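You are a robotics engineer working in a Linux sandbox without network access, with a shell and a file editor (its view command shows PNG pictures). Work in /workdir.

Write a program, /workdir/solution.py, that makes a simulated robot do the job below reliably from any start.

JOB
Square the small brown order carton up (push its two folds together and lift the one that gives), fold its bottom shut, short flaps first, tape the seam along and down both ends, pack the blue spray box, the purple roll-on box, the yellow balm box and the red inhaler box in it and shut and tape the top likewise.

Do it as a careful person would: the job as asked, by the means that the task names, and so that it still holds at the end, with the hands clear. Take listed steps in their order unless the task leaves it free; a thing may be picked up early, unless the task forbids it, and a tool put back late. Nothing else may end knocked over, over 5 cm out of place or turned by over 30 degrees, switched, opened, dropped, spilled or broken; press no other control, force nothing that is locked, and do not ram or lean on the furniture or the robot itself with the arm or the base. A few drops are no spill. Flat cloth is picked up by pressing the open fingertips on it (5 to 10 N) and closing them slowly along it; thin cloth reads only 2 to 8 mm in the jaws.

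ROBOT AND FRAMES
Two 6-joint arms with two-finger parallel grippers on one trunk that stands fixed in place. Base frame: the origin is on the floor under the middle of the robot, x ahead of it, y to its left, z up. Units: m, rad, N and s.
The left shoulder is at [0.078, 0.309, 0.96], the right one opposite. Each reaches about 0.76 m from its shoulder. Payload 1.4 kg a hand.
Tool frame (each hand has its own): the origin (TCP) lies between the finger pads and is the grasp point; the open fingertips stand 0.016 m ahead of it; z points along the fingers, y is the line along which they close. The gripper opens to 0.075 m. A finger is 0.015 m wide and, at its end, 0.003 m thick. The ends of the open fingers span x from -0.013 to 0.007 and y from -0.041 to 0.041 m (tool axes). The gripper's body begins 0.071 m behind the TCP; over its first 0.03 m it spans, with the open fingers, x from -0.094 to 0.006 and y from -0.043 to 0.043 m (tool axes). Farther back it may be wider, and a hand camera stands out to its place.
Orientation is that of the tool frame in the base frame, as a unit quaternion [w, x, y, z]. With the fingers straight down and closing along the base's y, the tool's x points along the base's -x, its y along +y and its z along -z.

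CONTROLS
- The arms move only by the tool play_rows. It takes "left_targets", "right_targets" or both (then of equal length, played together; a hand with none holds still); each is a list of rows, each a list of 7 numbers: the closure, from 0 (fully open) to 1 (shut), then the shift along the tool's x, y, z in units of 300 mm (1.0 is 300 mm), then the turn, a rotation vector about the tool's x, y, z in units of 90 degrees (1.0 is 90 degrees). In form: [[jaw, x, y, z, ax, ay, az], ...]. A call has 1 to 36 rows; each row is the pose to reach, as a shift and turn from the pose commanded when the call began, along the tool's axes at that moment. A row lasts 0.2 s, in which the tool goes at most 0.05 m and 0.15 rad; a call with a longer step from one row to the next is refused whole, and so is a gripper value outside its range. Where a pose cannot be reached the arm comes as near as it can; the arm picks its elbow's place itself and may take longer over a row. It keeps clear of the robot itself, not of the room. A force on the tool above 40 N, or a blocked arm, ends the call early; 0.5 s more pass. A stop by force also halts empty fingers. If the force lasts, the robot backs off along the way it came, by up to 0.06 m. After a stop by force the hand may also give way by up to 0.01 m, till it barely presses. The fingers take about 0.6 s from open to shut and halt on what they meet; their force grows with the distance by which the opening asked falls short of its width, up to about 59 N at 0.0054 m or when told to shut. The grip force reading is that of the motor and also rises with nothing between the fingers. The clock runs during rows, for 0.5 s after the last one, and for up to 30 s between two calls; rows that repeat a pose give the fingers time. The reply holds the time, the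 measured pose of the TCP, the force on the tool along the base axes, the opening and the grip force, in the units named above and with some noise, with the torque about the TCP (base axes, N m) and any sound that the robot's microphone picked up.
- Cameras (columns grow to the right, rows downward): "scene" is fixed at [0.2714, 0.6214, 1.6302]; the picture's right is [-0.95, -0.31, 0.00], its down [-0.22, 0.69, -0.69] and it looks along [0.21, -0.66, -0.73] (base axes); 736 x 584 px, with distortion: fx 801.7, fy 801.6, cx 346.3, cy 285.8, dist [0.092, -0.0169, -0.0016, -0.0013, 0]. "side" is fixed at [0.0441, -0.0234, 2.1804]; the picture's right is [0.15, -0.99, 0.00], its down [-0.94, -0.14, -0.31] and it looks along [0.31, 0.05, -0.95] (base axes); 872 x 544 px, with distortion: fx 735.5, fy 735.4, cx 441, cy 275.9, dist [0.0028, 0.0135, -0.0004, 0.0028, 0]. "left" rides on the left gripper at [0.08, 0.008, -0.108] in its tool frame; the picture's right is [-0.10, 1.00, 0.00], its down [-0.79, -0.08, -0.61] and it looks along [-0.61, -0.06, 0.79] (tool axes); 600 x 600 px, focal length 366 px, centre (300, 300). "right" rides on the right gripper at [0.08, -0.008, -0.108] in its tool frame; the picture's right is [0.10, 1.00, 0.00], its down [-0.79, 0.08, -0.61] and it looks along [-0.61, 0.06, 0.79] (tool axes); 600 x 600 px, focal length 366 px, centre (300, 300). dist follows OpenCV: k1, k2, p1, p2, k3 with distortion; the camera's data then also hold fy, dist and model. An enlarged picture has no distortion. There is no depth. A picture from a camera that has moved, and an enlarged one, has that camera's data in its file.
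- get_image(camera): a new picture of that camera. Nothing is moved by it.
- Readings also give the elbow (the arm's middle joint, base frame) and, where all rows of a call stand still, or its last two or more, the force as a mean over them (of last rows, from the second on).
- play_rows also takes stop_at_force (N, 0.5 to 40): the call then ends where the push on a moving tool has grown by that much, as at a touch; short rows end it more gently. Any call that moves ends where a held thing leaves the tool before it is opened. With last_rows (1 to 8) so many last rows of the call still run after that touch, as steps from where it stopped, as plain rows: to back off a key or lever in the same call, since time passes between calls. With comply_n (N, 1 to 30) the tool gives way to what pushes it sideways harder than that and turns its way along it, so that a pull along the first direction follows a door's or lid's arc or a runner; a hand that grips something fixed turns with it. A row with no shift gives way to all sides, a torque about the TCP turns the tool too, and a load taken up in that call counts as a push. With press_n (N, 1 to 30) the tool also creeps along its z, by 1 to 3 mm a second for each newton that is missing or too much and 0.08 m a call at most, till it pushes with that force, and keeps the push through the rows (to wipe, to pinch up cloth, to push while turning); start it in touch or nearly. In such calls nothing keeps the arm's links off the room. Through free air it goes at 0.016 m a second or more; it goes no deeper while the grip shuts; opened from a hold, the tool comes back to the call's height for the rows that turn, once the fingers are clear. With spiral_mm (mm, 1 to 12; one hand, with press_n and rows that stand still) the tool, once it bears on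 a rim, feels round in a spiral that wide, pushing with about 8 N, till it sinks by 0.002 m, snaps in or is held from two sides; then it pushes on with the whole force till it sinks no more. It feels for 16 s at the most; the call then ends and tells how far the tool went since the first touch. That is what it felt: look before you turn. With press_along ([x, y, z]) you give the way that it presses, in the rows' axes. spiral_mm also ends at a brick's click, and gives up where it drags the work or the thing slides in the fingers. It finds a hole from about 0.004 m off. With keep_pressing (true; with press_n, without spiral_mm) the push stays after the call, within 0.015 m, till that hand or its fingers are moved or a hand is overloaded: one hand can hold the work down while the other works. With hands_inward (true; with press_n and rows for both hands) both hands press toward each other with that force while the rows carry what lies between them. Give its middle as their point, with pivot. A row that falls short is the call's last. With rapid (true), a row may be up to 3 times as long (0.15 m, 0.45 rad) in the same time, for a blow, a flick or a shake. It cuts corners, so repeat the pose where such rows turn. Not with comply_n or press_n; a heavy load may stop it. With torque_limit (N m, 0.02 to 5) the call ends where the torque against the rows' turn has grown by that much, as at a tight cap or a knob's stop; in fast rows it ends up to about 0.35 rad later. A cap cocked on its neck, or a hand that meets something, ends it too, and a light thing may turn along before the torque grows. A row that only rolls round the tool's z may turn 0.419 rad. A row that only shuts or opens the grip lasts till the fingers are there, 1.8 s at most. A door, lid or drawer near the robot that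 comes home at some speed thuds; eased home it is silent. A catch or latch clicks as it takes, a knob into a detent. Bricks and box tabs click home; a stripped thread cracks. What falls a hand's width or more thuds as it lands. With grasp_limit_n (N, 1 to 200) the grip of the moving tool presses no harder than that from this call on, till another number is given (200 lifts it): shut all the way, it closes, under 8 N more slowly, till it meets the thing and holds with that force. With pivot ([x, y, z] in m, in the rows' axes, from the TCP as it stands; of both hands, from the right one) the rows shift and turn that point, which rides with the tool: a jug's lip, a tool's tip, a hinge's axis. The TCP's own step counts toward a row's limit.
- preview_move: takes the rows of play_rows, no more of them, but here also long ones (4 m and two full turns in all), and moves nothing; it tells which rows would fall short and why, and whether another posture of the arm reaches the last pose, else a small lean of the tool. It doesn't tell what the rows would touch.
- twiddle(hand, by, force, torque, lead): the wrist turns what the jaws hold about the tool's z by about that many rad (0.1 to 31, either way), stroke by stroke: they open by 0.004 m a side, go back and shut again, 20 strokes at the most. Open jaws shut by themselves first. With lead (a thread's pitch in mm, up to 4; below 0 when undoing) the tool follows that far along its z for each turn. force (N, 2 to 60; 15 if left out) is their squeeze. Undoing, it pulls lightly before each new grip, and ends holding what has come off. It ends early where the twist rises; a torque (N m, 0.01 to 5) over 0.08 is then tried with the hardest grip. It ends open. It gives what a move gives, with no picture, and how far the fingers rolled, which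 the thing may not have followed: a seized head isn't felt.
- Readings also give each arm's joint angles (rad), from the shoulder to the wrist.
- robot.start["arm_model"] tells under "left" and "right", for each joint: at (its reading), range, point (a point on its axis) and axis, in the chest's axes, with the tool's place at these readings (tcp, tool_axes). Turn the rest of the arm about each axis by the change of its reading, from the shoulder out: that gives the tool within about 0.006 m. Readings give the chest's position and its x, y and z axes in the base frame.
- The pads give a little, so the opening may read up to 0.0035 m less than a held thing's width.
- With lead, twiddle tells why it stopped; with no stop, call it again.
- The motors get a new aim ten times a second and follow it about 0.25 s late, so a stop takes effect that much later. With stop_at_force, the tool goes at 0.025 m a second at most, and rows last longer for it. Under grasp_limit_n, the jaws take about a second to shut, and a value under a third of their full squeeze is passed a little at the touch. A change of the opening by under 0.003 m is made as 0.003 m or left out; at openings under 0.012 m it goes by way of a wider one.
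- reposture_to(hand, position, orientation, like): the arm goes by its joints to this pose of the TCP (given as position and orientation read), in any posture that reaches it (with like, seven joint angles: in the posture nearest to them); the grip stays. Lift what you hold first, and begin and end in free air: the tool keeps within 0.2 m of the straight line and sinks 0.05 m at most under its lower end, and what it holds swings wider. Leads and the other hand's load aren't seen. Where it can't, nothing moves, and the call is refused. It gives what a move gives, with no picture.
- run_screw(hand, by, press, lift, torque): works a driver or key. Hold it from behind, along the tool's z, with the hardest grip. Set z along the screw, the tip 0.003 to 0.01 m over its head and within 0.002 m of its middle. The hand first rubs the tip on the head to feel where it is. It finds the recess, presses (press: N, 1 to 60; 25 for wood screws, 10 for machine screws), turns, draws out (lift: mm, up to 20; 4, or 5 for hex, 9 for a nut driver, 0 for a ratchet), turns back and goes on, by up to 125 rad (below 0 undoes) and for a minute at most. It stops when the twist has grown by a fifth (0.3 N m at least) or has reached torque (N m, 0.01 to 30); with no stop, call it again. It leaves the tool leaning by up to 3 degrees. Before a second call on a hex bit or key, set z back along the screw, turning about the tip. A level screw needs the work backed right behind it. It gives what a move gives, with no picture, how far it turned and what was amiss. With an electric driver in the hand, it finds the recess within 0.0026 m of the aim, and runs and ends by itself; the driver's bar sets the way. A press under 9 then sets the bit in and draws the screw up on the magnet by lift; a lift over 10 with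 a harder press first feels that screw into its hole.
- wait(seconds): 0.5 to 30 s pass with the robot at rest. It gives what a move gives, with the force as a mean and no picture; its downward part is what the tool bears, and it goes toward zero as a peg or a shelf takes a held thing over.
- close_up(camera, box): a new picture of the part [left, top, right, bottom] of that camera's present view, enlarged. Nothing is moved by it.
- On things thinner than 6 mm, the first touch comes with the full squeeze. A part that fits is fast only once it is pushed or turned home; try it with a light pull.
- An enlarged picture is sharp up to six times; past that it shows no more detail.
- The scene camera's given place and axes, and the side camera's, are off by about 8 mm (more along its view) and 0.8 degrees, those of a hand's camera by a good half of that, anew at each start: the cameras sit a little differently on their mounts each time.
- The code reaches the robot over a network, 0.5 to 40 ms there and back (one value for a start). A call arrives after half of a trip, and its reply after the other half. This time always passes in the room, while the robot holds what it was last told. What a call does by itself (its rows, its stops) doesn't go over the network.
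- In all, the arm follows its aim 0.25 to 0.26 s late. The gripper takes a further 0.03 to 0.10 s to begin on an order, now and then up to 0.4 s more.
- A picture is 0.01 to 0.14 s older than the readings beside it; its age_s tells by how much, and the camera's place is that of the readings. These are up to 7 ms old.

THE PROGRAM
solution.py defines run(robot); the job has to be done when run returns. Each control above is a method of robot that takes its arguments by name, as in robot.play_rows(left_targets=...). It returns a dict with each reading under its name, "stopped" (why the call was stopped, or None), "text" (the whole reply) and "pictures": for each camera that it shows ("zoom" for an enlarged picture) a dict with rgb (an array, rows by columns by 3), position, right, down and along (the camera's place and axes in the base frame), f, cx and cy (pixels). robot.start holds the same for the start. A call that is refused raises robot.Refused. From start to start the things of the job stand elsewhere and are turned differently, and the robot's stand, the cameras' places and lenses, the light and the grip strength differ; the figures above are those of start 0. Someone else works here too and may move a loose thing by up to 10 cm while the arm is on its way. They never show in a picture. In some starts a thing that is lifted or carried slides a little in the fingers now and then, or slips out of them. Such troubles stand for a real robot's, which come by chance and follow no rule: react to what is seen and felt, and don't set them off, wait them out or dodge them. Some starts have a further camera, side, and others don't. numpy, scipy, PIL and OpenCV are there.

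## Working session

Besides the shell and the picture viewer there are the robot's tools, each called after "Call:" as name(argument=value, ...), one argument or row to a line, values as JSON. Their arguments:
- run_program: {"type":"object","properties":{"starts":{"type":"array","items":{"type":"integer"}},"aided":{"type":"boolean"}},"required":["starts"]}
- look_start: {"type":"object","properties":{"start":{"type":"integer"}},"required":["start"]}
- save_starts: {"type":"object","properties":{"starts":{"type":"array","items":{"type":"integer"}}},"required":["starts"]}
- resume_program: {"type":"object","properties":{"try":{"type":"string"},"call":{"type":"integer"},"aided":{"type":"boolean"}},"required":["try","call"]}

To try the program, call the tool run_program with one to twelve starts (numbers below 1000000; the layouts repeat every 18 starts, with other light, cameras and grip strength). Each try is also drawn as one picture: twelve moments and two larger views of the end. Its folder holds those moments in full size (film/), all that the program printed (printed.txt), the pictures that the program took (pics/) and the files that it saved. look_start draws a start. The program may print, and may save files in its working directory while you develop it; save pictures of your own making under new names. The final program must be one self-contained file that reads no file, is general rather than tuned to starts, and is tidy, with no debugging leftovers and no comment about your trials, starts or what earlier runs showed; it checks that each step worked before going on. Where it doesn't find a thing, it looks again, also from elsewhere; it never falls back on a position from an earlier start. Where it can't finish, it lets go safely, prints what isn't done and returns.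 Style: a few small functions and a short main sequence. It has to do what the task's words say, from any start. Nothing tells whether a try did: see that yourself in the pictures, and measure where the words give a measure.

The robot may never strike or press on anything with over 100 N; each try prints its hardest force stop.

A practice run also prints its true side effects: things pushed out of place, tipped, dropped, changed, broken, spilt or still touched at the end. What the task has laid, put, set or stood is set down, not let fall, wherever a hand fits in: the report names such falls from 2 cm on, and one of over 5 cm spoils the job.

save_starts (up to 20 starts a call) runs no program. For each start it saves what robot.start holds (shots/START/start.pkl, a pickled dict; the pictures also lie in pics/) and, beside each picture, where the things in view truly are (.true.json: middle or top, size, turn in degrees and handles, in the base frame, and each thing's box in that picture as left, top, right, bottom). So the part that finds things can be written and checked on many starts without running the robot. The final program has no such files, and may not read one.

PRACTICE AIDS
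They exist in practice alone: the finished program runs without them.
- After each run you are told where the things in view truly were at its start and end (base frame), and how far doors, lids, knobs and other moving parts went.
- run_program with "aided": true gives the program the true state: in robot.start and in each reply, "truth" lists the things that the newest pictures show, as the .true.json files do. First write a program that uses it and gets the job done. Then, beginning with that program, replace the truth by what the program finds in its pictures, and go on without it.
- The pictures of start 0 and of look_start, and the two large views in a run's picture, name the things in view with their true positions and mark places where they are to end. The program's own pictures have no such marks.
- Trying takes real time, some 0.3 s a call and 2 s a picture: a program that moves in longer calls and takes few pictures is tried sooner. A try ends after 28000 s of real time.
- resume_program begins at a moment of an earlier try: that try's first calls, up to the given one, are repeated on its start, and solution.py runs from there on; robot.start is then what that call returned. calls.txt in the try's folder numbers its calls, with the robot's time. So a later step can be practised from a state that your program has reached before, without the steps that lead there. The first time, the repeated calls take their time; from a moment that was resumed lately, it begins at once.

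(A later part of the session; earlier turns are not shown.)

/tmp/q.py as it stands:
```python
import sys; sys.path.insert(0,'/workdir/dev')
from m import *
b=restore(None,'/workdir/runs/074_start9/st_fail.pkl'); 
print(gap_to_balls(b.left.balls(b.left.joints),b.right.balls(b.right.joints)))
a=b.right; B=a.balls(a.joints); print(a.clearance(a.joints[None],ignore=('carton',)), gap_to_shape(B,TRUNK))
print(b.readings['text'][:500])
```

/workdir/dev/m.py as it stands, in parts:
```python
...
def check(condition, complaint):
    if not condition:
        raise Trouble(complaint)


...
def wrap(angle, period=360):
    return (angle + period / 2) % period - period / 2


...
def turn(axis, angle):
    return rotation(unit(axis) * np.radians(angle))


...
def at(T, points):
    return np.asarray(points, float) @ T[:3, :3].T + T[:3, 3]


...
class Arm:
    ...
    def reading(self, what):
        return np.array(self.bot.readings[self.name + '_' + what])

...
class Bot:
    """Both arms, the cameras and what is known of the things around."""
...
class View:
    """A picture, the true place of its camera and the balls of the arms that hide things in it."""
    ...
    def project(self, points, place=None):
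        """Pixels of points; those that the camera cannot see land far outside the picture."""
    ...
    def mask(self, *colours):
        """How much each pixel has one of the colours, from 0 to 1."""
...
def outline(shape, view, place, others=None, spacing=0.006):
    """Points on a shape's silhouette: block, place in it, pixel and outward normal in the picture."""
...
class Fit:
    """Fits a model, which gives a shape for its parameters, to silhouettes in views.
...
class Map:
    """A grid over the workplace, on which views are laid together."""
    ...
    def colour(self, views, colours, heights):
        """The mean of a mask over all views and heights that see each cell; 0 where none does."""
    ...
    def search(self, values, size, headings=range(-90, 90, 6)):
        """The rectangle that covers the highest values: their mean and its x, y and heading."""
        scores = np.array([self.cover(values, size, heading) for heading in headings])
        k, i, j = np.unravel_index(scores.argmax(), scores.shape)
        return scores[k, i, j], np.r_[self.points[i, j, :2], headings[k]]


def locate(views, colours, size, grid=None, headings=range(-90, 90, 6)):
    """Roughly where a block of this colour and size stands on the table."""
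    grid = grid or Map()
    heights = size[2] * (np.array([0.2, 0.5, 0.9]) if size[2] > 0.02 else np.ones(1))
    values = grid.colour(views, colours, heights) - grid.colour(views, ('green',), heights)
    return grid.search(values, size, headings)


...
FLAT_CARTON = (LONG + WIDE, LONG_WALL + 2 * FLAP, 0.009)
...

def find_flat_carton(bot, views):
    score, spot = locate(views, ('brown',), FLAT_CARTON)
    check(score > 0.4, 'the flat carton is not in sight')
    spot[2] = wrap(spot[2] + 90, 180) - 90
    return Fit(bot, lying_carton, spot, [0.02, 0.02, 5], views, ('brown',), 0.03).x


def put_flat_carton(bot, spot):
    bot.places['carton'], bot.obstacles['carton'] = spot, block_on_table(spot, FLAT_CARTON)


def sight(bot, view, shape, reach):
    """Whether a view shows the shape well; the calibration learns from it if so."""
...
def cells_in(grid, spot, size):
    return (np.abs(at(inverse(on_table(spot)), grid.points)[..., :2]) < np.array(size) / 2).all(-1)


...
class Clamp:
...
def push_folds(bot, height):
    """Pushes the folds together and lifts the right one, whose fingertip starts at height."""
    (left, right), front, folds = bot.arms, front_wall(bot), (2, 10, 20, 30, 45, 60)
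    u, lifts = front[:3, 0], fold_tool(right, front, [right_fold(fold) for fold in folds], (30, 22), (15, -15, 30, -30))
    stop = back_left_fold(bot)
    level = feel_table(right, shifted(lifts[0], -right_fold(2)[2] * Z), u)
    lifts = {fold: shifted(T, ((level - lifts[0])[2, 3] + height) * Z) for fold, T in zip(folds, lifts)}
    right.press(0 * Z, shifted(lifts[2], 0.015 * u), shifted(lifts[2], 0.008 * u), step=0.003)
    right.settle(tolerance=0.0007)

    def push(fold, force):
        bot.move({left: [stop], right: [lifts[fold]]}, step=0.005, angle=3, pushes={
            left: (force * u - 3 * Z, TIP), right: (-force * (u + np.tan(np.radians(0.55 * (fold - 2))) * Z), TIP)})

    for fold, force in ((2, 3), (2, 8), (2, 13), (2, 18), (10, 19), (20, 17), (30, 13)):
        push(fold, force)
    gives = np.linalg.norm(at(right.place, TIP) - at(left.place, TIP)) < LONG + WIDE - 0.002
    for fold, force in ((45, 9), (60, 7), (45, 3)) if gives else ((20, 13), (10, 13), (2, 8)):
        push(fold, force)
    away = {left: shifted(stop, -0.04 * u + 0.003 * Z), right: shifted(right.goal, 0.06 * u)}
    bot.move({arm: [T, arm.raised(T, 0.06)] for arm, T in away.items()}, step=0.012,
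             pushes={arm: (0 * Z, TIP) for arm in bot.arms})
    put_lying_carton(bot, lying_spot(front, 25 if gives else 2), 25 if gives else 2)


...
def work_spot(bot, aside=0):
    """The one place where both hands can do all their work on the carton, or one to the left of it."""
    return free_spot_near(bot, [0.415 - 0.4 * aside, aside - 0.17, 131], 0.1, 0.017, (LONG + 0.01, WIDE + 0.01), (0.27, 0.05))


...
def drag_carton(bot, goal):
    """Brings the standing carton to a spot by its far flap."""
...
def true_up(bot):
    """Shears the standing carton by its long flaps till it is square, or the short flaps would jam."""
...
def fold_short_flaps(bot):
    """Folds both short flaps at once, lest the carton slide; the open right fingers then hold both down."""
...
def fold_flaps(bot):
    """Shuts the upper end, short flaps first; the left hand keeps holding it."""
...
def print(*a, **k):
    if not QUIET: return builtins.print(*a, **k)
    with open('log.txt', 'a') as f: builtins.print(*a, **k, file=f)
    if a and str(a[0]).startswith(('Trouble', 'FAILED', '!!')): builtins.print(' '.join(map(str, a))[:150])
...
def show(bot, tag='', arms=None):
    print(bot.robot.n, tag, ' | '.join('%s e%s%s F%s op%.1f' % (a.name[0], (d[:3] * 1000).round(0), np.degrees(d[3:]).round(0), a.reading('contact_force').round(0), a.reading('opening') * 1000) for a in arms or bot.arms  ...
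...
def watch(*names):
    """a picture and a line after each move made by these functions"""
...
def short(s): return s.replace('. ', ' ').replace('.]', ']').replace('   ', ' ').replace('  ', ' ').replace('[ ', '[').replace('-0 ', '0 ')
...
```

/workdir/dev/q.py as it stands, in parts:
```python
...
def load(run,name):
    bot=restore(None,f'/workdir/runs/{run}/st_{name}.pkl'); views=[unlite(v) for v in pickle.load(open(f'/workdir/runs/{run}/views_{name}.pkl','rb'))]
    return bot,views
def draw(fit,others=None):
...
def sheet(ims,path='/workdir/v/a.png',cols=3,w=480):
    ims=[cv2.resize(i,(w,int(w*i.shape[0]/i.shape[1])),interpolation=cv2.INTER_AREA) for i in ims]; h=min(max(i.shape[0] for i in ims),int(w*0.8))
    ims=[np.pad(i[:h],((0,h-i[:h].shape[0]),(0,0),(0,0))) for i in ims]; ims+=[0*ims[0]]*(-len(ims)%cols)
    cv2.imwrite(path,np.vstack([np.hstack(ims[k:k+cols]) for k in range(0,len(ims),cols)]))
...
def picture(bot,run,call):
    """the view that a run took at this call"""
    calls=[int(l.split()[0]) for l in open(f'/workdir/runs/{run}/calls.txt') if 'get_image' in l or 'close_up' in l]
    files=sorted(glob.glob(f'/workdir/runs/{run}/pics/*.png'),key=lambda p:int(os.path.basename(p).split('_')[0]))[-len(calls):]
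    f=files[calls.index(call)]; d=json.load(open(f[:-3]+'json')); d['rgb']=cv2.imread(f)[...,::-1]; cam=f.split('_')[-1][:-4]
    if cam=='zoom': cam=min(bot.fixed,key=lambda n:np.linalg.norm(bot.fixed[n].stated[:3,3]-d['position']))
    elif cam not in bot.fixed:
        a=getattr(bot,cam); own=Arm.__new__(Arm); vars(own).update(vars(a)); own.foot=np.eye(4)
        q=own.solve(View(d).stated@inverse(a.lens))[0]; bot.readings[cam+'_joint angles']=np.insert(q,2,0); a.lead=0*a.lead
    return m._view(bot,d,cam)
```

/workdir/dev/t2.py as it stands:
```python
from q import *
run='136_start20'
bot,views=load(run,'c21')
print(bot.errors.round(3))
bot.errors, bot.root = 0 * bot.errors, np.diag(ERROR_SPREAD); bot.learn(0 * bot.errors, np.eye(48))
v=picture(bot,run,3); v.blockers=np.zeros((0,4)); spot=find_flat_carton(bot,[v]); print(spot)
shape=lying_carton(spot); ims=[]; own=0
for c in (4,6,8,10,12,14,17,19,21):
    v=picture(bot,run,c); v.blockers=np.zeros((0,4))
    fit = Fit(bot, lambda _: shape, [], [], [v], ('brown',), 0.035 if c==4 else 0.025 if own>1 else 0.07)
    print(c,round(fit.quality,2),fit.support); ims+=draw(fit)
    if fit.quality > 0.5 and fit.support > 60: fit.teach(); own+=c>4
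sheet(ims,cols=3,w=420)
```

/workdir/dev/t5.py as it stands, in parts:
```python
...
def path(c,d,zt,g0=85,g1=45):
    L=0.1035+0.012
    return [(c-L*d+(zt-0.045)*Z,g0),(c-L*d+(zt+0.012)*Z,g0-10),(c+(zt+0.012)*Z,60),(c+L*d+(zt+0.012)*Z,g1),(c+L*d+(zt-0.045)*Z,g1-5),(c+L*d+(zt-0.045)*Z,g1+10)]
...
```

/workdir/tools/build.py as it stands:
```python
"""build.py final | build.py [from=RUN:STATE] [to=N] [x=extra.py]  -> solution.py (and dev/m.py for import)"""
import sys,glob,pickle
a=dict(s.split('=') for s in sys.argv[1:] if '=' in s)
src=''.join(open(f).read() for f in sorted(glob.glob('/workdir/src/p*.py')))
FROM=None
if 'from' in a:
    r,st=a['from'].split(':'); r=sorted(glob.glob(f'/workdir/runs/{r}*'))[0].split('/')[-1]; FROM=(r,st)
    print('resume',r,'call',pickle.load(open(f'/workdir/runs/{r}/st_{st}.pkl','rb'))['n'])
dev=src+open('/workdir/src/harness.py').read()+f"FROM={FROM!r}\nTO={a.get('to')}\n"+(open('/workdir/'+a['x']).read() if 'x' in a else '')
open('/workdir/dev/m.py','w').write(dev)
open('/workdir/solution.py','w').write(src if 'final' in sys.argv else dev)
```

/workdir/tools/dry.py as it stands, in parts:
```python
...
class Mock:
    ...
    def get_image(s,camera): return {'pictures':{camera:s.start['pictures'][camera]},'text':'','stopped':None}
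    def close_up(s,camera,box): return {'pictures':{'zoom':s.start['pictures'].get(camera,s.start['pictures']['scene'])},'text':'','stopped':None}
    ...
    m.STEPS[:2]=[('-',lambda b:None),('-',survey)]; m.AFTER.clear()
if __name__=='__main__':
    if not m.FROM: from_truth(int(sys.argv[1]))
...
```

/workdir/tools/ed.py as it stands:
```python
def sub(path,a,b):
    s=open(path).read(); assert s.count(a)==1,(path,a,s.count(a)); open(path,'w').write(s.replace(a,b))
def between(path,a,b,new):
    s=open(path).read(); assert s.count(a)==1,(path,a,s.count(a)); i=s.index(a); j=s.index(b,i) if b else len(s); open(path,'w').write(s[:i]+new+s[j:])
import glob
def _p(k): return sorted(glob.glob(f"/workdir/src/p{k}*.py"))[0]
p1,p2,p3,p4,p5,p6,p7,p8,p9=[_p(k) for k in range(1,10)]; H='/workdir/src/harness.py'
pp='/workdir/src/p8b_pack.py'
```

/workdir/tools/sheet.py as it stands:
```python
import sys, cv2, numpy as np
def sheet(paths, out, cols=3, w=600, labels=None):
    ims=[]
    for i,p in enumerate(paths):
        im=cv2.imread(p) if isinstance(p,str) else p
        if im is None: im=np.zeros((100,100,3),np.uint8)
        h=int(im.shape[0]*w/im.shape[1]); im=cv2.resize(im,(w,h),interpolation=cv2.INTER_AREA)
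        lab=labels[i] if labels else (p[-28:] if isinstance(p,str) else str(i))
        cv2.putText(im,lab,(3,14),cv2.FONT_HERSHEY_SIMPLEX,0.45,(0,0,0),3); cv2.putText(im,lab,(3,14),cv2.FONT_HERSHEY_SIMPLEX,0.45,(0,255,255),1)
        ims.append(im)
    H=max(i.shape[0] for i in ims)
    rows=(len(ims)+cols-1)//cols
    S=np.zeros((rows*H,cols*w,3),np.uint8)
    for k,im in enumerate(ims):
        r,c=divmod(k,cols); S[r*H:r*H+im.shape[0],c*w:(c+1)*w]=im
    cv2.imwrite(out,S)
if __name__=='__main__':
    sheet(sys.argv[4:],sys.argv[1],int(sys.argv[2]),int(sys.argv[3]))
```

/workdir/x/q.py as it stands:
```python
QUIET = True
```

Call:
resume_program(
  try="136_start25",
  call=373,
  aided=true,
)

```text
start 25: the program ran to its end; ended at 633 s after 43 calls; force stops 1, the hardest at 40 N; side effects: none; picture: runs/141_start25/film.png
truly, at the start (base frame, m): small brown order carton middle [0.409, -0.214, 0.742], turned -117.0 degrees; blue spray box middle [0.337, 0.266, 0.757], turned -126.0 degrees; small brown order carton inside top [0.367, -0.192, 0.818], turned -117.0 degrees; purple roll-on box middle [0.43, 0.162, 0.757], turned -11.0 degrees; yellow balm box middle [0.491, 0.012, 0.757], turned -78.0 degrees; red inhaler box middle [0.409, 0.048, 0.781], turned -91.0 degrees; small brown order carton left bottom flap middle [0.343, -0.152, 0.748], turned to 0.0 degrees (shut 90.0, open 0.0); small brown order carton front bottom flap middle [0.328, -0.172, 0.742], turned to 0.0 degrees (shut 90.0, open 0.0); small brown order carton left wall middle [0.42, -0.192, 0.748], turned to 2.0 degrees (shut 90.0, open 0.0); small brown order carton back bottom flap middle [0.259, -0.305, 0.751], turned to 0.0 degrees (shut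 90.0, open 0.0); small brown order carton back wall middle [0.34, -0.347, 0.751], turned to 178.0 degrees (shut 90.0, open 0.0); small brown order carton left top flap middle [0.498, -0.232, 0.748], turned to 0.0 degrees (shut 90.0, open 0.0); small brown order carton front top flap middle [0.49, -0.256, 0.742], turned to 0.0 degrees (shut 90.0, open 0.0); small brown order carton back top flap middle [0.421, -0.389, 0.751], turned to 0.0 degrees (shut 90.0, open 0.0); carton leaflet middle [0.644, 0.065, 0.873], turned -90.0 degrees
truly, at the end (base frame, m): small brown order carton middle [0.373, -0.152, 0.742], turned -104.0 degrees; blue spray box middle [0.634, -0.233, 0.781], turned -180.0 degrees; small brown order carton inside top [0.327, -0.141, 0.818], turned -104.0 degrees; purple roll-on box middle [0.635, -0.305, 0.781], turned 180.0 degrees; yellow balm box middle [0.635, -0.375, 0.781], turned -180.0 degrees; red inhaler box middle [0.636, -0.448, 0.781], turned 180.0 degrees; small brown order carton right wall middle [0.332, -0.322, 0.744], turned to 2.0 degrees (shut 90.0, open 0.0); small brown order carton back wall middle [0.338, -0.298, 0.751], turned to 178.0 degrees (shut 90.0, open 0.0); small brown order carton right top flap middle [0.417, -0.343, 0.744], turned to 0.0 degrees (shut 90.0, open 0.0); small brown order carton left wall middle [0.379, -0.128, 0.748], turned to 2.0 degrees (shut 90.0, open 0.0); small brown order carton right bottom flap middle [0.247, -0.302, 0.744], turned to 0.0 degrees (shut 90.0, open 0.0); small brown order carton back top flap middle [0.426, -0.319, 0.751], turned to 0.0 degrees (shut 90.0, open 0.0); small brown order carton back bottom flap middle [0.249, -0.276, 0.751], turned to 0.0 degrees (shut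 90.0, open 0.0); small brown order carton left top flap middle [0.464, -0.148, 0.748], turned to 0.0 degrees (shut 90.0, open 0.0); small brown order carton left bottom flap middle [0.294, -0.107, 0.748], turned to 0.0 degrees (shut 90.0, open 0.0); small brown order carton front top flap middle [0.462, -0.173, 0.742], turned to 0.1 degrees (shut 90.0, open 0.0)
truly, parts that move: small brown order carton left bottom flap turns from 90 (shut) to 0 (open) degrees: 0 at the start, 0 to 0 on the way, 0 at the end; small brown order carton front bottom flap turns from 90 (shut) to 0 (open) degrees: 0 at the start, 0 to 0.2 on the way, 0.2 at the end; small brown order carton left wall turns from 90 (shut) to 0 (open) degrees: 2 at the start, 2 to 2 on the way, 2 at the end; small brown order carton back bottom flap turns from 90 (shut) to 0 (open) degrees: 0 at the start, 0 to 0 on the way, 0 at the end; small brown order carton back wall turns from 90 (shut) to 0 (open) degrees: 178 at the start, 178 to 178 on the way, 178 at the end; small brown order carton left top flap turns from 90 (shut) to 0 (open) degrees: 0 at the start, 0 to 0 on the way, 0 at the end; small brown order carton front top flap turns from 90 (shut) to 0 (open) degrees: 0 at the start, 0 to 0.1 on the way, 0.1 at the end; small brown order carton back top flap turns from 90 (shut) to 0 (open) degrees: 0 at the start, 0 to 0 on the way, 0 at the end
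397 l F[-6 4 10] 12 push[0 0 -3] lead[11 -3 -6] trim[-1 0 -2] off[-3 1 2] | r F[0 0 -3] 3 push[0 0 0] lead[0 0 6] trim[0 0 0] off[2 0 2]
398 l F[-5 8 8] 12 push[0 0 -2] lead[8 -5 -3] trim[-1 0 -2] off[0 9 -0] | r F[0 1 -3] 3 push[0 0 0] lead[0 0 6] trim[0 0 0] off[2 1 2]
400 l F[-4 7 6] 10 push[0 0 -2] lead[8 -5 -3] trim[-1 0 -2] off[0 8 -0] | r F[1 -1 3] 4 push[0 0 0] lead[-2 4 -5] trim[0 0 0] off[-3 0 1]
404 l F[-5 7 6] 11 push[0 0 -2] lead[8 -5 -3] trim[-1 0 -2] off[1 8 0] | r F[-2 0 8] 9 push[0 0 -3] lead[-2 3 -5] trim[-1 2 -0] off[0 0 2]
405 l F[-4 6 5] 9 push[0 0 -2] lead[8 -5 -3] trim[-1 0 -2] off[1 7 0] | r F[5 -5 -3] 7 push[0 0 0] lead[-9 9 4] trim[-1 2 -0] off[-3 3 -3]
409 l F[-4 10 8] 13 push[-1 -3 -3] lead[9 -6 -5] trim[-1 0 -2] off[3 7 1] | r F[2 -4 -2] 5 push[1 3 -0] lead[-9 9 4] trim[0 0 2] off[-1 13 5]
   NOTE 410 ['stopped in row 4 (left hand): the force on the tool passed its limit at 40 N (the readings are from after the stop); the commanded pose is now the mea']
t: 631.6
left_position: [0.4078, -0.0318, 0.75]
left_orientation: [0.044, 0.122, 0.882, -0.454]
left_contact_force: [-0.3, 0.2, -0.6]
left_ft_torque: [-0.11, -0.01, -0.02]
left_opening: 0.0
left_gripper_force: 0.1
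left_joint angles: [0.476, 0.983, 0.0, 1.667, -0.037, 0.744, 0.44]
left_elbow: [0.2729, 0.1898, 1.107]
right_position: [0.3233, -0.365, 0.7741]
right_orientation: [0.004, 0.023, 0.95, 0.311]
right_contact_force: [0.3, -0.3, 0.1]
right_ft_torque: [0.03, 0.0, -0.01]
right_opening: 0.0
right_gripper_force: 31.4
right_joint angles: [-0.497, 0.716, 0.0, 1.895, 0.846, 1.014, -0.541]
right_elbow: [0.23, -0.392, 1.1591]
left joints allow a turn about the tool's z of: [2.618, -1.571]
right joints allow a turn about the tool's z of: [2.793, -1.571]
chest position: [0.0001, 0.0, 0.9599]
chest axes: [[1.0, 0.0, 0.0], [0.0, 1.0, 0.0], [0.0, 0.0, 1.0]]
stops so far: 1, the hardest at 40 N
st
before [ 0.41  -0.023  0.746] [ 0.319 -0.372  0.771] [ 0.392 -0.05   0.737] [ 0.325 -0.351  0.785]
q [ 0.47  1.    1.67 -0.08  0.71  0.43] [-0.49  0.74  1.9   0.83  1.04 -0.56]
FAILED at call 416 run:2697 extra:2855 push_folds:2843 push_folds:1765 push:1761 _mv2:2831 send:496 _tk2:2852 take:506 Trouble('a move ended early: stopped in row 4 (left hand): the force on the tool passed its limit at 40 N (the readings are from after the stop); the commanded pose is now the measured one')
== state fail call 416 t=633
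```

```bash
cd /workdir && python3 tools/sheet.py v/a.png 2 600 runs/141_start25/my_{side,scene}.jpg
```

```text
(no output)
```

View /workdir/v/a.png

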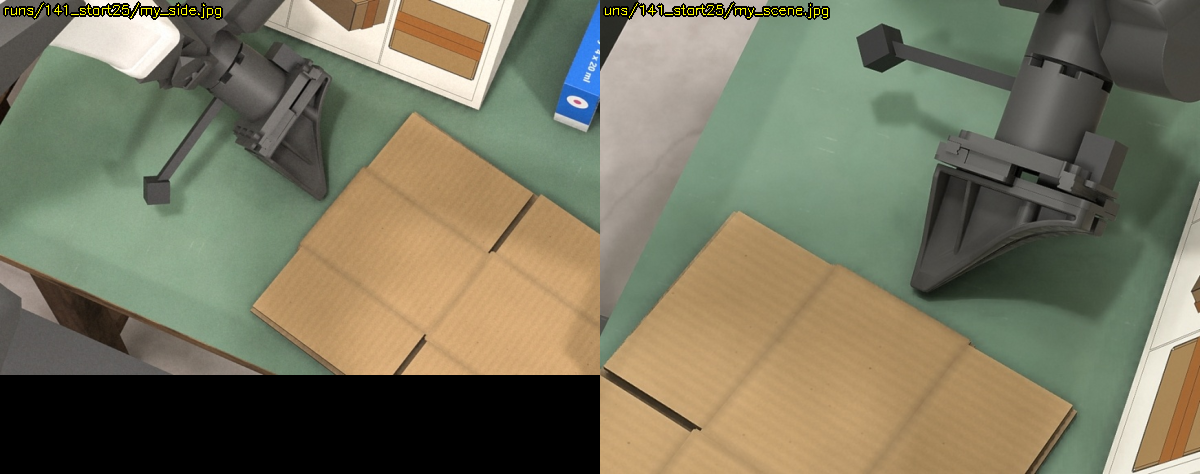

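```bash
cd /workdir && python3 - <<'EOF'
import sys; sys.path.insert(0,'tools')
from ed import *
sub(p6,"""    for fold, force in ((2, 3), (2, 8), (2, 13), (2, 18), (10, 19), (20, 17), (30, 13)):
        push(fold, force)
""","""    for force in (2, 3, 4, 5, 6, 7, 8.5, 10, 13, 18):    # slowly at first, or the hands would run into the folds
        push(2, force)
    for fold, force in ((10, 19), (20, 17), (30, 13)):
        push(fold, force)
""")
sub(p4,"""def find_flat_carton(bot, views):
    score, spot = locate(views, ('brown',), FLAT_CARTON)
    check(score > 0.4, 'the flat carton is not in sight')
    spot[2] = wrap(spot[2] + 90, 180) - 90
    return Fit(bot, lying_carton, spot, [0.02, 0.02, 5], views, ('brown',), 0.03).x
""","""def find_flat_carton(bot, views):
    \"\"\"Of the brown patches in the views, the spot of the one that has the carton's outline.\"\"\"
    grid, fits = Map(), []
    brown = grid.colour(views, ('brown',), [FLAT_CARTON[2]]) - grid.colour(views, ('green',), [FLAT_CARTON[2]])
    for _ in range(3):
        score, (x, y, heading) = grid.search(brown, FLAT_CARTON)
        brown[cells_in(grid, (x, y, heading), FLAT_CARTON[:2])] = 0
        if score > 0.4:
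            fits.append(Fit(bot, lying_carton, [x, y, wrap(heading + 90, 180) - 90], [0.02, 0.02, 5], views, ('brown',), 0.03))
    check(fits, 'the flat carton is not in sight')
    return max(fits, key=lambda fit: fit.support * fit.quality).x
""")
EOF
cat > x/s.py <<'EOF'
watch('fold_short_flaps')
def extra(bot):
    fold_flaps(bot)
EOF
cp runs/136_start29/st_6.pkl runs/136_start29/st_s6.pkl; python3 tools/build.py from=136_start29:s6 x=x/s.py; cd dev; python3 t2.py | tail -10 | tr '\n' ';'
```

```text
resume 136_start29 call 366
[  0.443   0.564 -20.767];4 0.05 8;6 0.04 7;8 0.03 4;10 0.06 11;12 0.01 3;14 0.01 1;17 0.16 27;19 0.03 4;21 0.01 2;
```

Call:
resume_program(
  try="136_start29",
  call=366,
  aided=true,
)

```text
start 29: the program ran to its end; ended at 765 s after 83 calls; force stops 0; side effects: order carton back bottom is still touched; order carton front bottom is still touched; picture: runs/142_start29/film.png
truly, at the start (base frame, m): small brown order carton middle [0.378, -0.242, 0.742], turned -85.0 degrees; blue spray box middle [0.4, 0.143, 0.757], turned -76.0 degrees; small brown order carton inside top [0.332, -0.246, 0.818], turned -85.0 degrees; purple roll-on box middle [0.525, 0.06, 0.757], turned 71.0 degrees; yellow balm box middle [0.32, -0.016, 0.757], turned -87.0 degrees; red inhaler box middle [0.419, -0.032, 0.757], turned 83.0 degrees; small brown order carton left wall middle [0.376, -0.217, 0.748], turned to 2.0 degrees (shut 90.0, open 0.0); small brown order carton left bottom flap middle [0.289, -0.224, 0.748], turned to 0.0 degrees (shut 90.0, open 0.0); small brown order carton front bottom flap middle [0.287, -0.25, 0.742], turned to 0.0 degrees (shut 90.0, open 0.0); small brown order carton left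 top flap middle [0.464, -0.21, 0.748], turned to 0.0 degrees (shut 90.0, open 0.0); small brown order carton front top flap middle [0.469, -0.235, 0.742], turned to 0.0 degrees (shut 90.0, open 0.0); small brown order carton back wall middle [0.391, -0.392, 0.751], turned to 178.0 degrees (shut 90.0, open 0.0); small brown order carton back bottom flap middle [0.3, -0.399, 0.751], turned to 0.0 degrees (shut 90.0, open 0.0); brown gift tray middle [0.55, 0.4, 0.755], turned -90.0 degrees; small brown order carton back top flap middle [0.482, -0.384, 0.751], turned to 0.0 degrees (shut 90.0, open 0.0); carton leaflet middle [0.694, 0.015, 0.873], turned -90.0 degrees
truly, at the end (base frame, m): 
truly, parts that move: small brown order carton left wall turns from 90 (shut) to 0 (open) degrees: 2 at the start, 2 to 2 on the way, 2 at the end; small brown order carton left bottom flap turns from 90 (shut) to 0 (open) degrees: 0 at the start, 0 to 0 on the way, 0 at the end; small brown order carton front bottom flap turns from 90 (shut) to 0 (open) degrees: 0 at the start, 0 to 0.1 on the way, 0.1 at the end; small brown order carton left top flap turns from 90 (shut) to 0 (open) degrees: 0 at the start, 0 to 0 on the way, 0 at the end; small brown order carton front top flap turns from 90 (shut) to 0 (open) degrees: 0 at the start, 0 to 0.1 on the way, 0.1 at the end; small brown order carton back wall turns from 90 (shut) to 0 (open) degrees: 178 at the start, 178 to 178 on the way, 178 at the end; small brown order carton back bottom flap turns from 90 (shut) to 0 (open) degrees: 0 at the start, 0 to 0 on the way, 0 at the end; small brown order carton back top flap turns from 90 (shut) to 0 (open) degrees: 0 at the start, 0 to 0 on the way, 0 at the end
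  371 carton [  0.411  -0.164 130.671] fold 88 [-1.  0.  1. -0.] False  None  q 0.86 [48, 97, 197]
373 fold_short_f_2061 l[2 1 -6] r[2 1 -1] c None 
378 fold_short_f_2063 l[0 1 2] r[-2 -2 1] c None 
380 fold_short_f_2065 l[-3 2 4] r[1 -3 0] c None 
382 fold_short_f_2065 l[1 2 0] r[-6 -3 5] c None 
384 fold_short_f_2065 l[0 2 2] r[-1 -3 4] c None 
386 fold_short_f_2067 l[-4 3 8] r[0 -3 3] c None 
388 fold_short_f_2067 l[1 2 -2] r[0 -3 3] c None 
390 fold_short_f_2069 l[2 1 -3] r[0 -3 3] c None 
392 fold_short_f_2069 l[2 1 -4] r[0 -2 -0] c None 
394 fold_short_f_2069 l[2 1 -4] r[-2 -2 2] c None 
396 fold_short_f_2070 l[-2 -2 4] r[-2 -2 2] c None 
398 fold_short_f_2071 r[-1 -2 -3] c None 
  403 carton [  0.41   -0.166 131.555] fold 87 [-1. 95.  1. 94.] False  None  q 0.94 [101, 142]
  425 carton [  0.413  -0.162 131.468] fold 87 [90. 95. -0. 92.] False  None  q 0.90 [82, 167]
== state c449 call 449 t=765
```

```bash
cd /workdir && cat > x/s.py <<'EOF'
_mv = Bot.move
def _mv2(bot, *a, **k):
    _mv(bot, *a, **k); st = [f for f in traceback.extract_stack() if f.name == 'fold_short_flaps']
    R = turn(Z, bot.places['carton'][2])
    if st: print(short('%d %d ' % (bot.robot.n, st[-1].lineno) + ' '.join('%s%s F%s' % (x.name[0], ((at(x.place, x.push[1]) - at(x.goal, x.push[1])) @ R * 1000).round(0), (x.reading('contact_force') @ R).round(0)) for x in bot.arms)))
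Bot.move = _mv2
def extra(bot):
    drag_carton(bot, work_spot(bot)); true_up(bot); fold_short_flaps(bot); show(bot, 'a')
EOF
python3 tools/build.py from=136_start29:s6 x=x/s.py; sed -n 366,392p runs/136_start29/calls.txt | tr '\n' ';' | sed 's/ s play_rows//g'; echo; sed -n 366,402p runs/142_start29/calls.txt | tr '\n' ';' | sed 's/ s play_rows//g'; cd dev; cat > t4.py <<'EOF'
from q import *
run='136_start20'
bot,views=load(run,'c21')
v=picture(bot,run,3); v.blockers=np.zeros((0,4)); views=[v]
grid = Map(); ims=[]
brown = grid.colour(views, ('brown',), [FLAT_CARTON[2]]) - grid.colour(views, ('green',), [FLAT_CARTON[2]])
for _ in range(3):
    score, (x, y, heading) = grid.search(brown, FLAT_CARTON)
    brown[cells_in(grid, (x, y, heading), FLAT_CARTON[:2])] = 0
    f=Fit(bot, lying_carton, [x, y, wrap(heading + 90, 180) - 90], [0.02, 0.02, 5], views, ('brown',), 0.03)
    print(score,x,y,heading,f.quality,f.support); ims+=draw(f)
ims=[ims[0],cv2.cvtColor(np.uint8(v.mask('brown')*255),cv2.COLOR_GRAY2BGR)]
sheet(ims,cols=2,w=640)
EOF
python3 t4.py
```

```text
resume 136_start29 call 366
366 638.9 s close_up;367 645.1;368 648.1;369 648.1 s get_image;370 648.1 s get_image;371 648.2 s close_up;372 650.0;373 650.7;374 651.4;375 652.1;376 653.9;377 656.0;378 658.3;379 660.6;380 663.2;381 665.5;382 667.8;383 670.2;384 672.5;385 675.8;386 677.5;387 678.9;388 680.2;389 681.5;390 681.5 s get_image;391 681.6 s close_up;392 683.2;
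366 638.9 s close_up;367 645.1;368 648.1;369 648.2 s get_image;370 648.2 s get_image;371 648.3 s close_up;372 650.2;373 650.3 s close_up;374 651.1;375 652.0;376 652.7;377 654.4;378 654.4 s close_up;379 656.6;380 656.6 s close_up;381 659.0;382 659.0 s close_up;383 661.4;384 661.4 s close_up;385 663.9;386 664.0 s close_up;387 666.3;388 666.3 s close_up;389 668.7;390 668.7 s close_up;391 671.0;392 671.1 s close_up;393 673.4;394 673.4 s close_up;395 676.9;396 676.9 s close_up;397 678.7;398 678.7 s close_up;399 680.0;400 681.4;401 682.7;402 682.7 s get_image;0.43387952 0.44000000000000045 0.5600000000000014 -18.0 0.1945945945945946 36
0.3582902 0.4700000000000005 -0.22999999999999932 -72.0 0.7911392405063291 125
0.19356877 0.7500000000000007 0.28500000000000125 -78.0 0.21243523316062177 41
```

Call:
resume_program(
  try="136_start29",
  call=366,
  aided=true,
)

```text
start 29: the program ran to its end; ended at 681 s after 22 calls; force stops 0; side effects: order carton left bottom is still touched; order carton right bottom is still touched; picture: runs/143_start29/film.png
truly, at the start (base frame, m): small brown order carton middle [0.378, -0.242, 0.742], turned -85.0 degrees; blue spray box middle [0.4, 0.143, 0.757], turned -76.0 degrees; small brown order carton inside top [0.332, -0.246, 0.818], turned -85.0 degrees; purple roll-on box middle [0.525, 0.06, 0.757], turned 71.0 degrees; yellow balm box middle [0.32, -0.016, 0.757], turned -87.0 degrees; red inhaler box middle [0.419, -0.032, 0.757], turned 83.0 degrees; small brown order carton left wall middle [0.376, -0.217, 0.748], turned to 2.0 degrees (shut 90.0, open 0.0); small brown order carton left bottom flap middle [0.289, -0.224, 0.748], turned to 0.0 degrees (shut 90.0, open 0.0); small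 brown order carton front bottom flap middle [0.287, -0.25, 0.742], turned to 0.0 degrees (shut 90.0, open 0.0); small brown order carton left top flap middle [0.464, -0.21, 0.748], turned to 0.0 degrees (shut 90.0, open 0.0); small brown order carton front top flap middle [0.469, -0.235, 0.742], turned to 0.0 degrees (shut 90.0, open 0.0); small brown order carton back wall middle [0.391, -0.392, 0.751], turned to 178.0 degrees (shut 90.0, open 0.0); small brown order carton back bottom flap middle [0.3, -0.399, 0.751], turned to 0.0 degrees (shut 90.0, open 0.0); brown gift tray middle [0.55, 0.4, 0.755], turned -90.0 degrees; small brown order carton back top flap middle [0.482, -0.384, 0.751], turned to 0.0 degrees (shut 90.0, open 0.0); carton leaflet middle [0.694, 0.015, 0.873], turned -90.0 degrees
truly, at the end (base frame, m): 
truly, parts that move: small brown order carton left wall turns from 90 (shut) to 0 (open) degrees: 2 at the start, 2 to 2 on the way, 2 at the end; small brown order carton left bottom flap turns from 90 (shut) to 0 (open) degrees: 0 at the start, 0 to 0 on the way, 0 at the end; small brown order carton front bottom flap turns from 90 (shut) to 0 (open) degrees: 0 at the start, 0 to 0 on the way, 0 at the end; small brown order carton left top flap turns from 90 (shut) to 0 (open) degrees: 0 at the start, 0 to 0 on the way, 0 at the end; small brown order carton front top flap turns from 90 (shut) to 0 (open) degrees: 0 at the start, 0 to 0 on the way, 0 at the end; small brown order carton back wall turns from 90 (shut) to 0 (open) degrees: 178 at the start, 178 to 178 on the way, 178 at the end; small brown order carton back bottom flap turns from 90 (shut) to 0 (open) degrees: 0 at the start, 0 to 0 on the way, 0 at the end; small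 brown order carton back top flap turns from 90 (shut) to 0 (open) degrees: 0 at the start, 0 to 0 on the way, 0 at the end
  371 carton [  0.411  -0.164 130.671] fold 88 [-1.  0.  1. -0.] False  None  q 0.86 [48, 99, 191]
372 2061 l[2 1 -6] F[6 0 -1] r[2 1 0] F[-4 -5 3]
376 2063 l[0 1 1] F[6 -1 -0] r[0 0 -1] F[-6 -4 2]
377 2065 l[-2 1 3] F[8 0 1] r[1 -1 0] F[-6 -1 2]
378 2065 l[1 2 -2] F[10 0 0] r[-5 -1 4] F[-4 2 5]
379 2065 l[0 2 1] F[10 1 1] r[-1 -1 3] F[-3 0 5]
380 2067 l[-3 3 8] F[0 1 7] r[0 -1 3] F[-2 1 7]
381 2067 l[1 2 -2] F[-2 0 8] r[1 -1 3] F[-2 1 7]
382 2069 l[1 2 -3] F[-2 0 8] r[0 -1 2] F[-2 0 6]
383 2069 l[1 2 -4] F[-2 0 6] r[0 -1 -1] F[-2 -1 6]
384 2069 l[2 2 -6] F[-2 0 6] r[-2 0 1] F[-2 -1 5]
385 2070 l[-2 -2 4] F[-5 -1 0] r[-2 0 0] F[-1 -1 6]
386 2071 l[-1 -2 3] F[-6 0 0] r[-2 0 -5] F[0 0 6]
388 a l e[2 1 2][-1 -1 1] F[ 3 -3 0] op49.8 | r e[ 1 -2 -3][-1 -0 -0] F[7 2 5] op75.0
```

View /workdir/v/a.png

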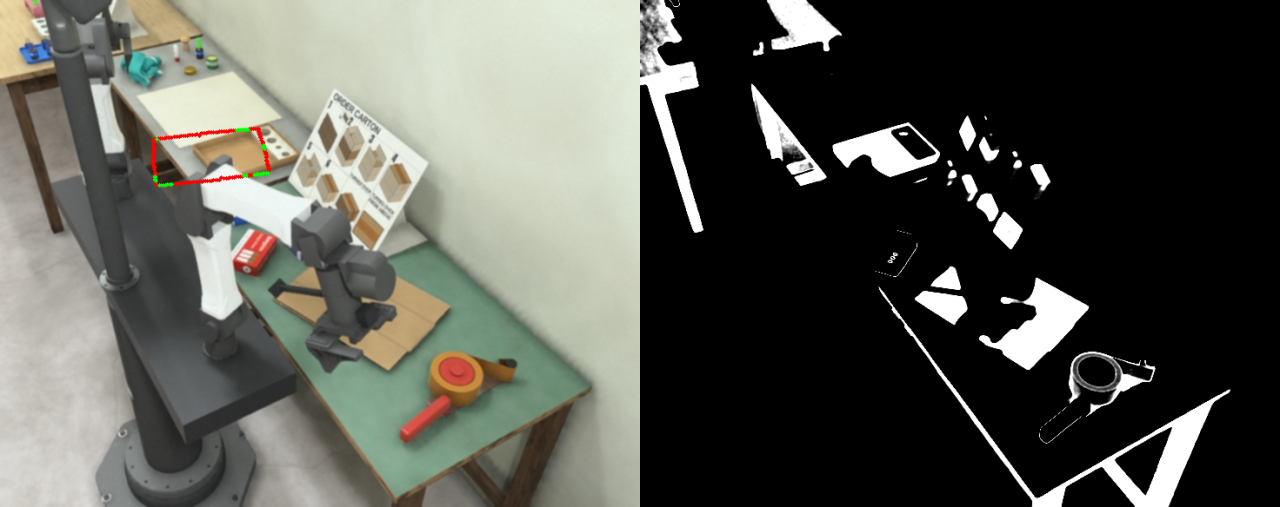

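```bash
cd /workdir && ls runs/143_start29 | grep my_; cd dev; cat > t3.py <<'EOF'
from q import *
def pics(run,lo,hi):
    calls=[int(l.split()[0]) for l in open(f'/workdir/runs/{run}/calls.txt') if 'get_image' in l or 'close_up' in l]
    files=sorted(glob.glob(f'/workdir/runs/{run}/pics/*.png'),key=lambda p:int(os.path.basename(p).split('_')[0]))
    ims=[]
    for c,f in zip(calls[::-1],files[::-1]):
        if lo<=c<=hi:
            im=cv2.imread(f); cv2.putText(im,'%s %d'%(run[:3],c),(10,40),0,1.3,(0,255,255),3); ims.append(im)
    return ims[::-1]
if __name__=='__main__':
    a=sys.argv[1:]; ims=sum((pics(a[k],int(a[k+1]),int(a[k+2])) for k in range(0,len(a),3)),[])
    sheet(ims,cols=4,w=400); print(len(ims))
EOF
python3 t3.py 136_start29 369 391 143_start29 369 390
```

```text
8
```

View /workdir/v/a.png

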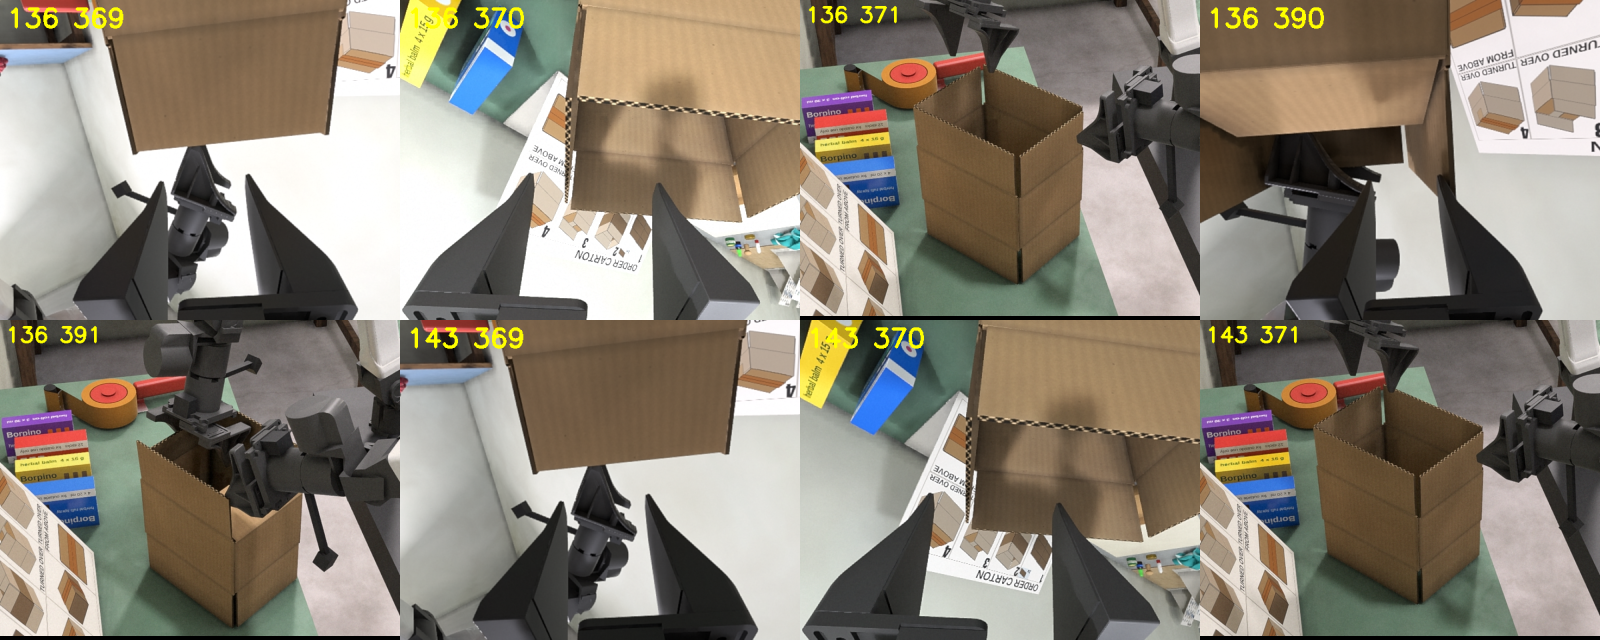

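```bash
cd /workdir && cat > x/see3.py <<'EOF'
def run(robot):
    for cam in ('side', 'scene', 'left', 'right'):
        r = robot.get_image(camera=cam); p = r['pictures'][cam]
        if cam in ('side', 'scene'):
            c = View(p).project(np.array([0.41, -0.164, 0.95])); h = np.array([110, 90])
            p = robot.close_up(camera=cam, box=np.r_[c - h, c + h].astype(int).tolist())['pictures']['zoom']
        cv2.imwrite('my_%s.jpg' % cam, p['rgb'][..., ::-1])
    print(r['left_contact_force'], r['right_contact_force'])
EOF
python3 tools/build.py x=x/see3.py
```

```text
(no output)
```

Call:
resume_program(
  try="136_start29",
  call=379,
)

```text
start 29: the program crashed; ended at 661 s after 6 calls; force stops 0; side effects: order carton left bottom is still touched; order carton right bottom is still touched; picture: runs/144_start29/film.png
truly, at the start (base frame, m): small brown order carton middle [0.378, -0.242, 0.742], turned -85.0 degrees; blue spray box middle [0.4, 0.143, 0.757], turned -76.0 degrees; small brown order carton inside top [0.332, -0.246, 0.818], turned -85.0 degrees; purple roll-on box middle [0.525, 0.06, 0.757], turned 71.0 degrees; yellow balm box middle [0.32, -0.016, 0.757], turned -87.0 degrees; red inhaler box middle [0.419, -0.032, 0.757], turned 83.0 degrees; small brown order carton left wall middle [0.376, -0.217, 0.748], turned to 2.0 degrees (shut 90.0, open 0.0); small brown order carton left bottom flap middle [0.289, -0.224, 0.748], turned to 0.0 degrees (shut 90.0, open 0.0); small brown order carton front bottom flap middle [0.287, -0.25, 0.742], turned to 0.0 degrees (shut 90.0, open 0.0); small brown order carton left top flap middle [0.464, -0.21, 0.748], turned to 0.0 degrees (shut 90.0, open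 0.0); small brown order carton front top flap middle [0.469, -0.235, 0.742], turned to 0.0 degrees (shut 90.0, open 0.0); small brown order carton back wall middle [0.391, -0.392, 0.751], turned to 178.0 degrees (shut 90.0, open 0.0); small brown order carton back bottom flap middle [0.3, -0.399, 0.751], turned to 0.0 degrees (shut 90.0, open 0.0); brown gift tray middle [0.55, 0.4, 0.755], turned -90.0 degrees; small brown order carton back top flap middle [0.482, -0.384, 0.751], turned to 0.0 degrees (shut 90.0, open 0.0); carton leaflet middle [0.694, 0.015, 0.873], turned -90.0 degrees
truly, at the end (base frame, m): 
truly, parts that move: small brown order carton left wall turns from 90 (shut) to 0 (open) degrees: 2 at the start, 2 to 2 on the way, 2 at the end; small brown order carton left bottom flap turns from 90 (shut) to 0 (open) degrees: 0 at the start, 0 to 0 on the way, 0 at the end; small brown order carton front bottom flap turns from 90 (shut) to 0 (open) degrees: 0 at the start, 0 to 0 on the way, 0 at the end; small brown order carton left top flap turns from 90 (shut) to 0 (open) degrees: 0 at the start, 0 to 0 on the way, 0 at the end; small brown order carton front top flap turns from 90 (shut) to 0 (open) degrees: 0 at the start, 0 to 0 on the way, 0 at the end; small brown order carton back wall turns from 90 (shut) to 0 (open) degrees: 178 at the start, 178 to 178 on the way, 178 at the end; small brown order carton back bottom flap turns from 90 (shut) to 0 (open) degrees: 0 at the start, 0 to 0 on the way, 0 at the end; small brown order carton back top flap turns from 90 (shut) to 0 (open) degrees: 0 at the start, 0 to 0 on the way, 0 at the end
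Traceback (most recent call last):
  File "solution.py", line 2844, in run
    print(r['left_contact_force'], r['right_contact_force'])
          ~^^^^^^^^^^^^^^^^^^^^^^
KeyError: 'left_contact_force'
```

Call:
resume_program(
  try="136_start29",
  call=382,
)

```text
start 29: the program crashed; ended at 668 s after 6 calls; force stops 0; side effects: order carton left bottom is still touched; order carton right bottom is still touched; order carton front bottom is still touched; picture: runs/145_start29/film.png
truly, at the start (base frame, m): small brown order carton middle [0.378, -0.242, 0.742], turned -85.0 degrees; blue spray box middle [0.4, 0.143, 0.757], turned -76.0 degrees; small brown order carton inside top [0.332, -0.246, 0.818], turned -85.0 degrees; purple roll-on box middle [0.525, 0.06, 0.757], turned 71.0 degrees; yellow balm box middle [0.32, -0.016, 0.757], turned -87.0 degrees; red inhaler box middle [0.419, -0.032, 0.757], turned 83.0 degrees; small brown order carton left wall middle [0.376, -0.217, 0.748], turned to 2.0 degrees (shut 90.0, open 0.0); small brown order carton left bottom flap middle [0.289, -0.224, 0.748], turned to 0.0 degrees (shut 90.0, open 0.0); small brown order carton front bottom flap middle [0.287, -0.25, 0.742], turned to 0.0 degrees (shut 90.0, open 0.0); small brown order carton left top flap middle [0.464, -0.21, 0.748], turned to 0.0 degrees (shut 90.0, open 0.0); small brown order carton front top flap middle [0.469, -0.235, 0.742], turned to 0.0 degrees (shut 90.0, open 0.0); small brown order carton back wall middle [0.391, -0.392, 0.751], turned to 178.0 degrees (shut 90.0, open 0.0); small brown order carton back bottom flap middle [0.3, -0.399, 0.751], turned to 0.0 degrees (shut 90.0, open 0.0);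 brown gift tray middle [0.55, 0.4, 0.755], turned -90.0 degrees; small brown order carton back top flap middle [0.482, -0.384, 0.751], turned to 0.0 degrees (shut 90.0, open 0.0); carton leaflet middle [0.694, 0.015, 0.873], turned -90.0 degrees
truly, at the end (base frame, m): 
truly, parts that move: small brown order carton left wall turns from 90 (shut) to 0 (open) degrees: 2 at the start, 2 to 2 on the way, 2 at the end; small brown order carton left bottom flap turns from 90 (shut) to 0 (open) degrees: 0 at the start, 0 to 0 on the way, 0 at the end; small brown order carton front bottom flap turns from 90 (shut) to 0 (open) degrees: 0 at the start, 0 to 0 on the way, 0 at the end; small brown order carton left top flap turns from 90 (shut) to 0 (open) degrees: 0 at the start, 0 to 0 on the way, 0 at the end; small brown order carton front top flap turns from 90 (shut) to 0 (open) degrees: 0 at the start, 0 to 0 on the way, 0 at the end; small brown order carton back wall turns from 90 (shut) to 0 (open) degrees: 178 at the start, 178 to 178 on the way, 178 at the end; small brown order carton back bottom flap turns from 90 (shut) to 0 (open) degrees: 0 at the start, 0 to 0 on the way, 0 at the end; small brown order carton back top flap turns from 90 (shut) to 0 (open) degrees: 0 at the start, 0 to 0 on the way, 0 at the end
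Traceback (most recent call last):
  File "solution.py", line 2844, in run
    print(r['left_contact_force'], r['right_contact_force'])
          ~^^^^^^^^^^^^^^^^^^^^^^
KeyError: 'left_contact_force'
```

```bash
cd /workdir && python3 tools/sheet.py v/a.png 4 400 runs/144_start29/my_{side,scene,left,right}.jpg runs/145_start29/my_{side,scene,left,right}.jpg
```

```text
(no output)
```

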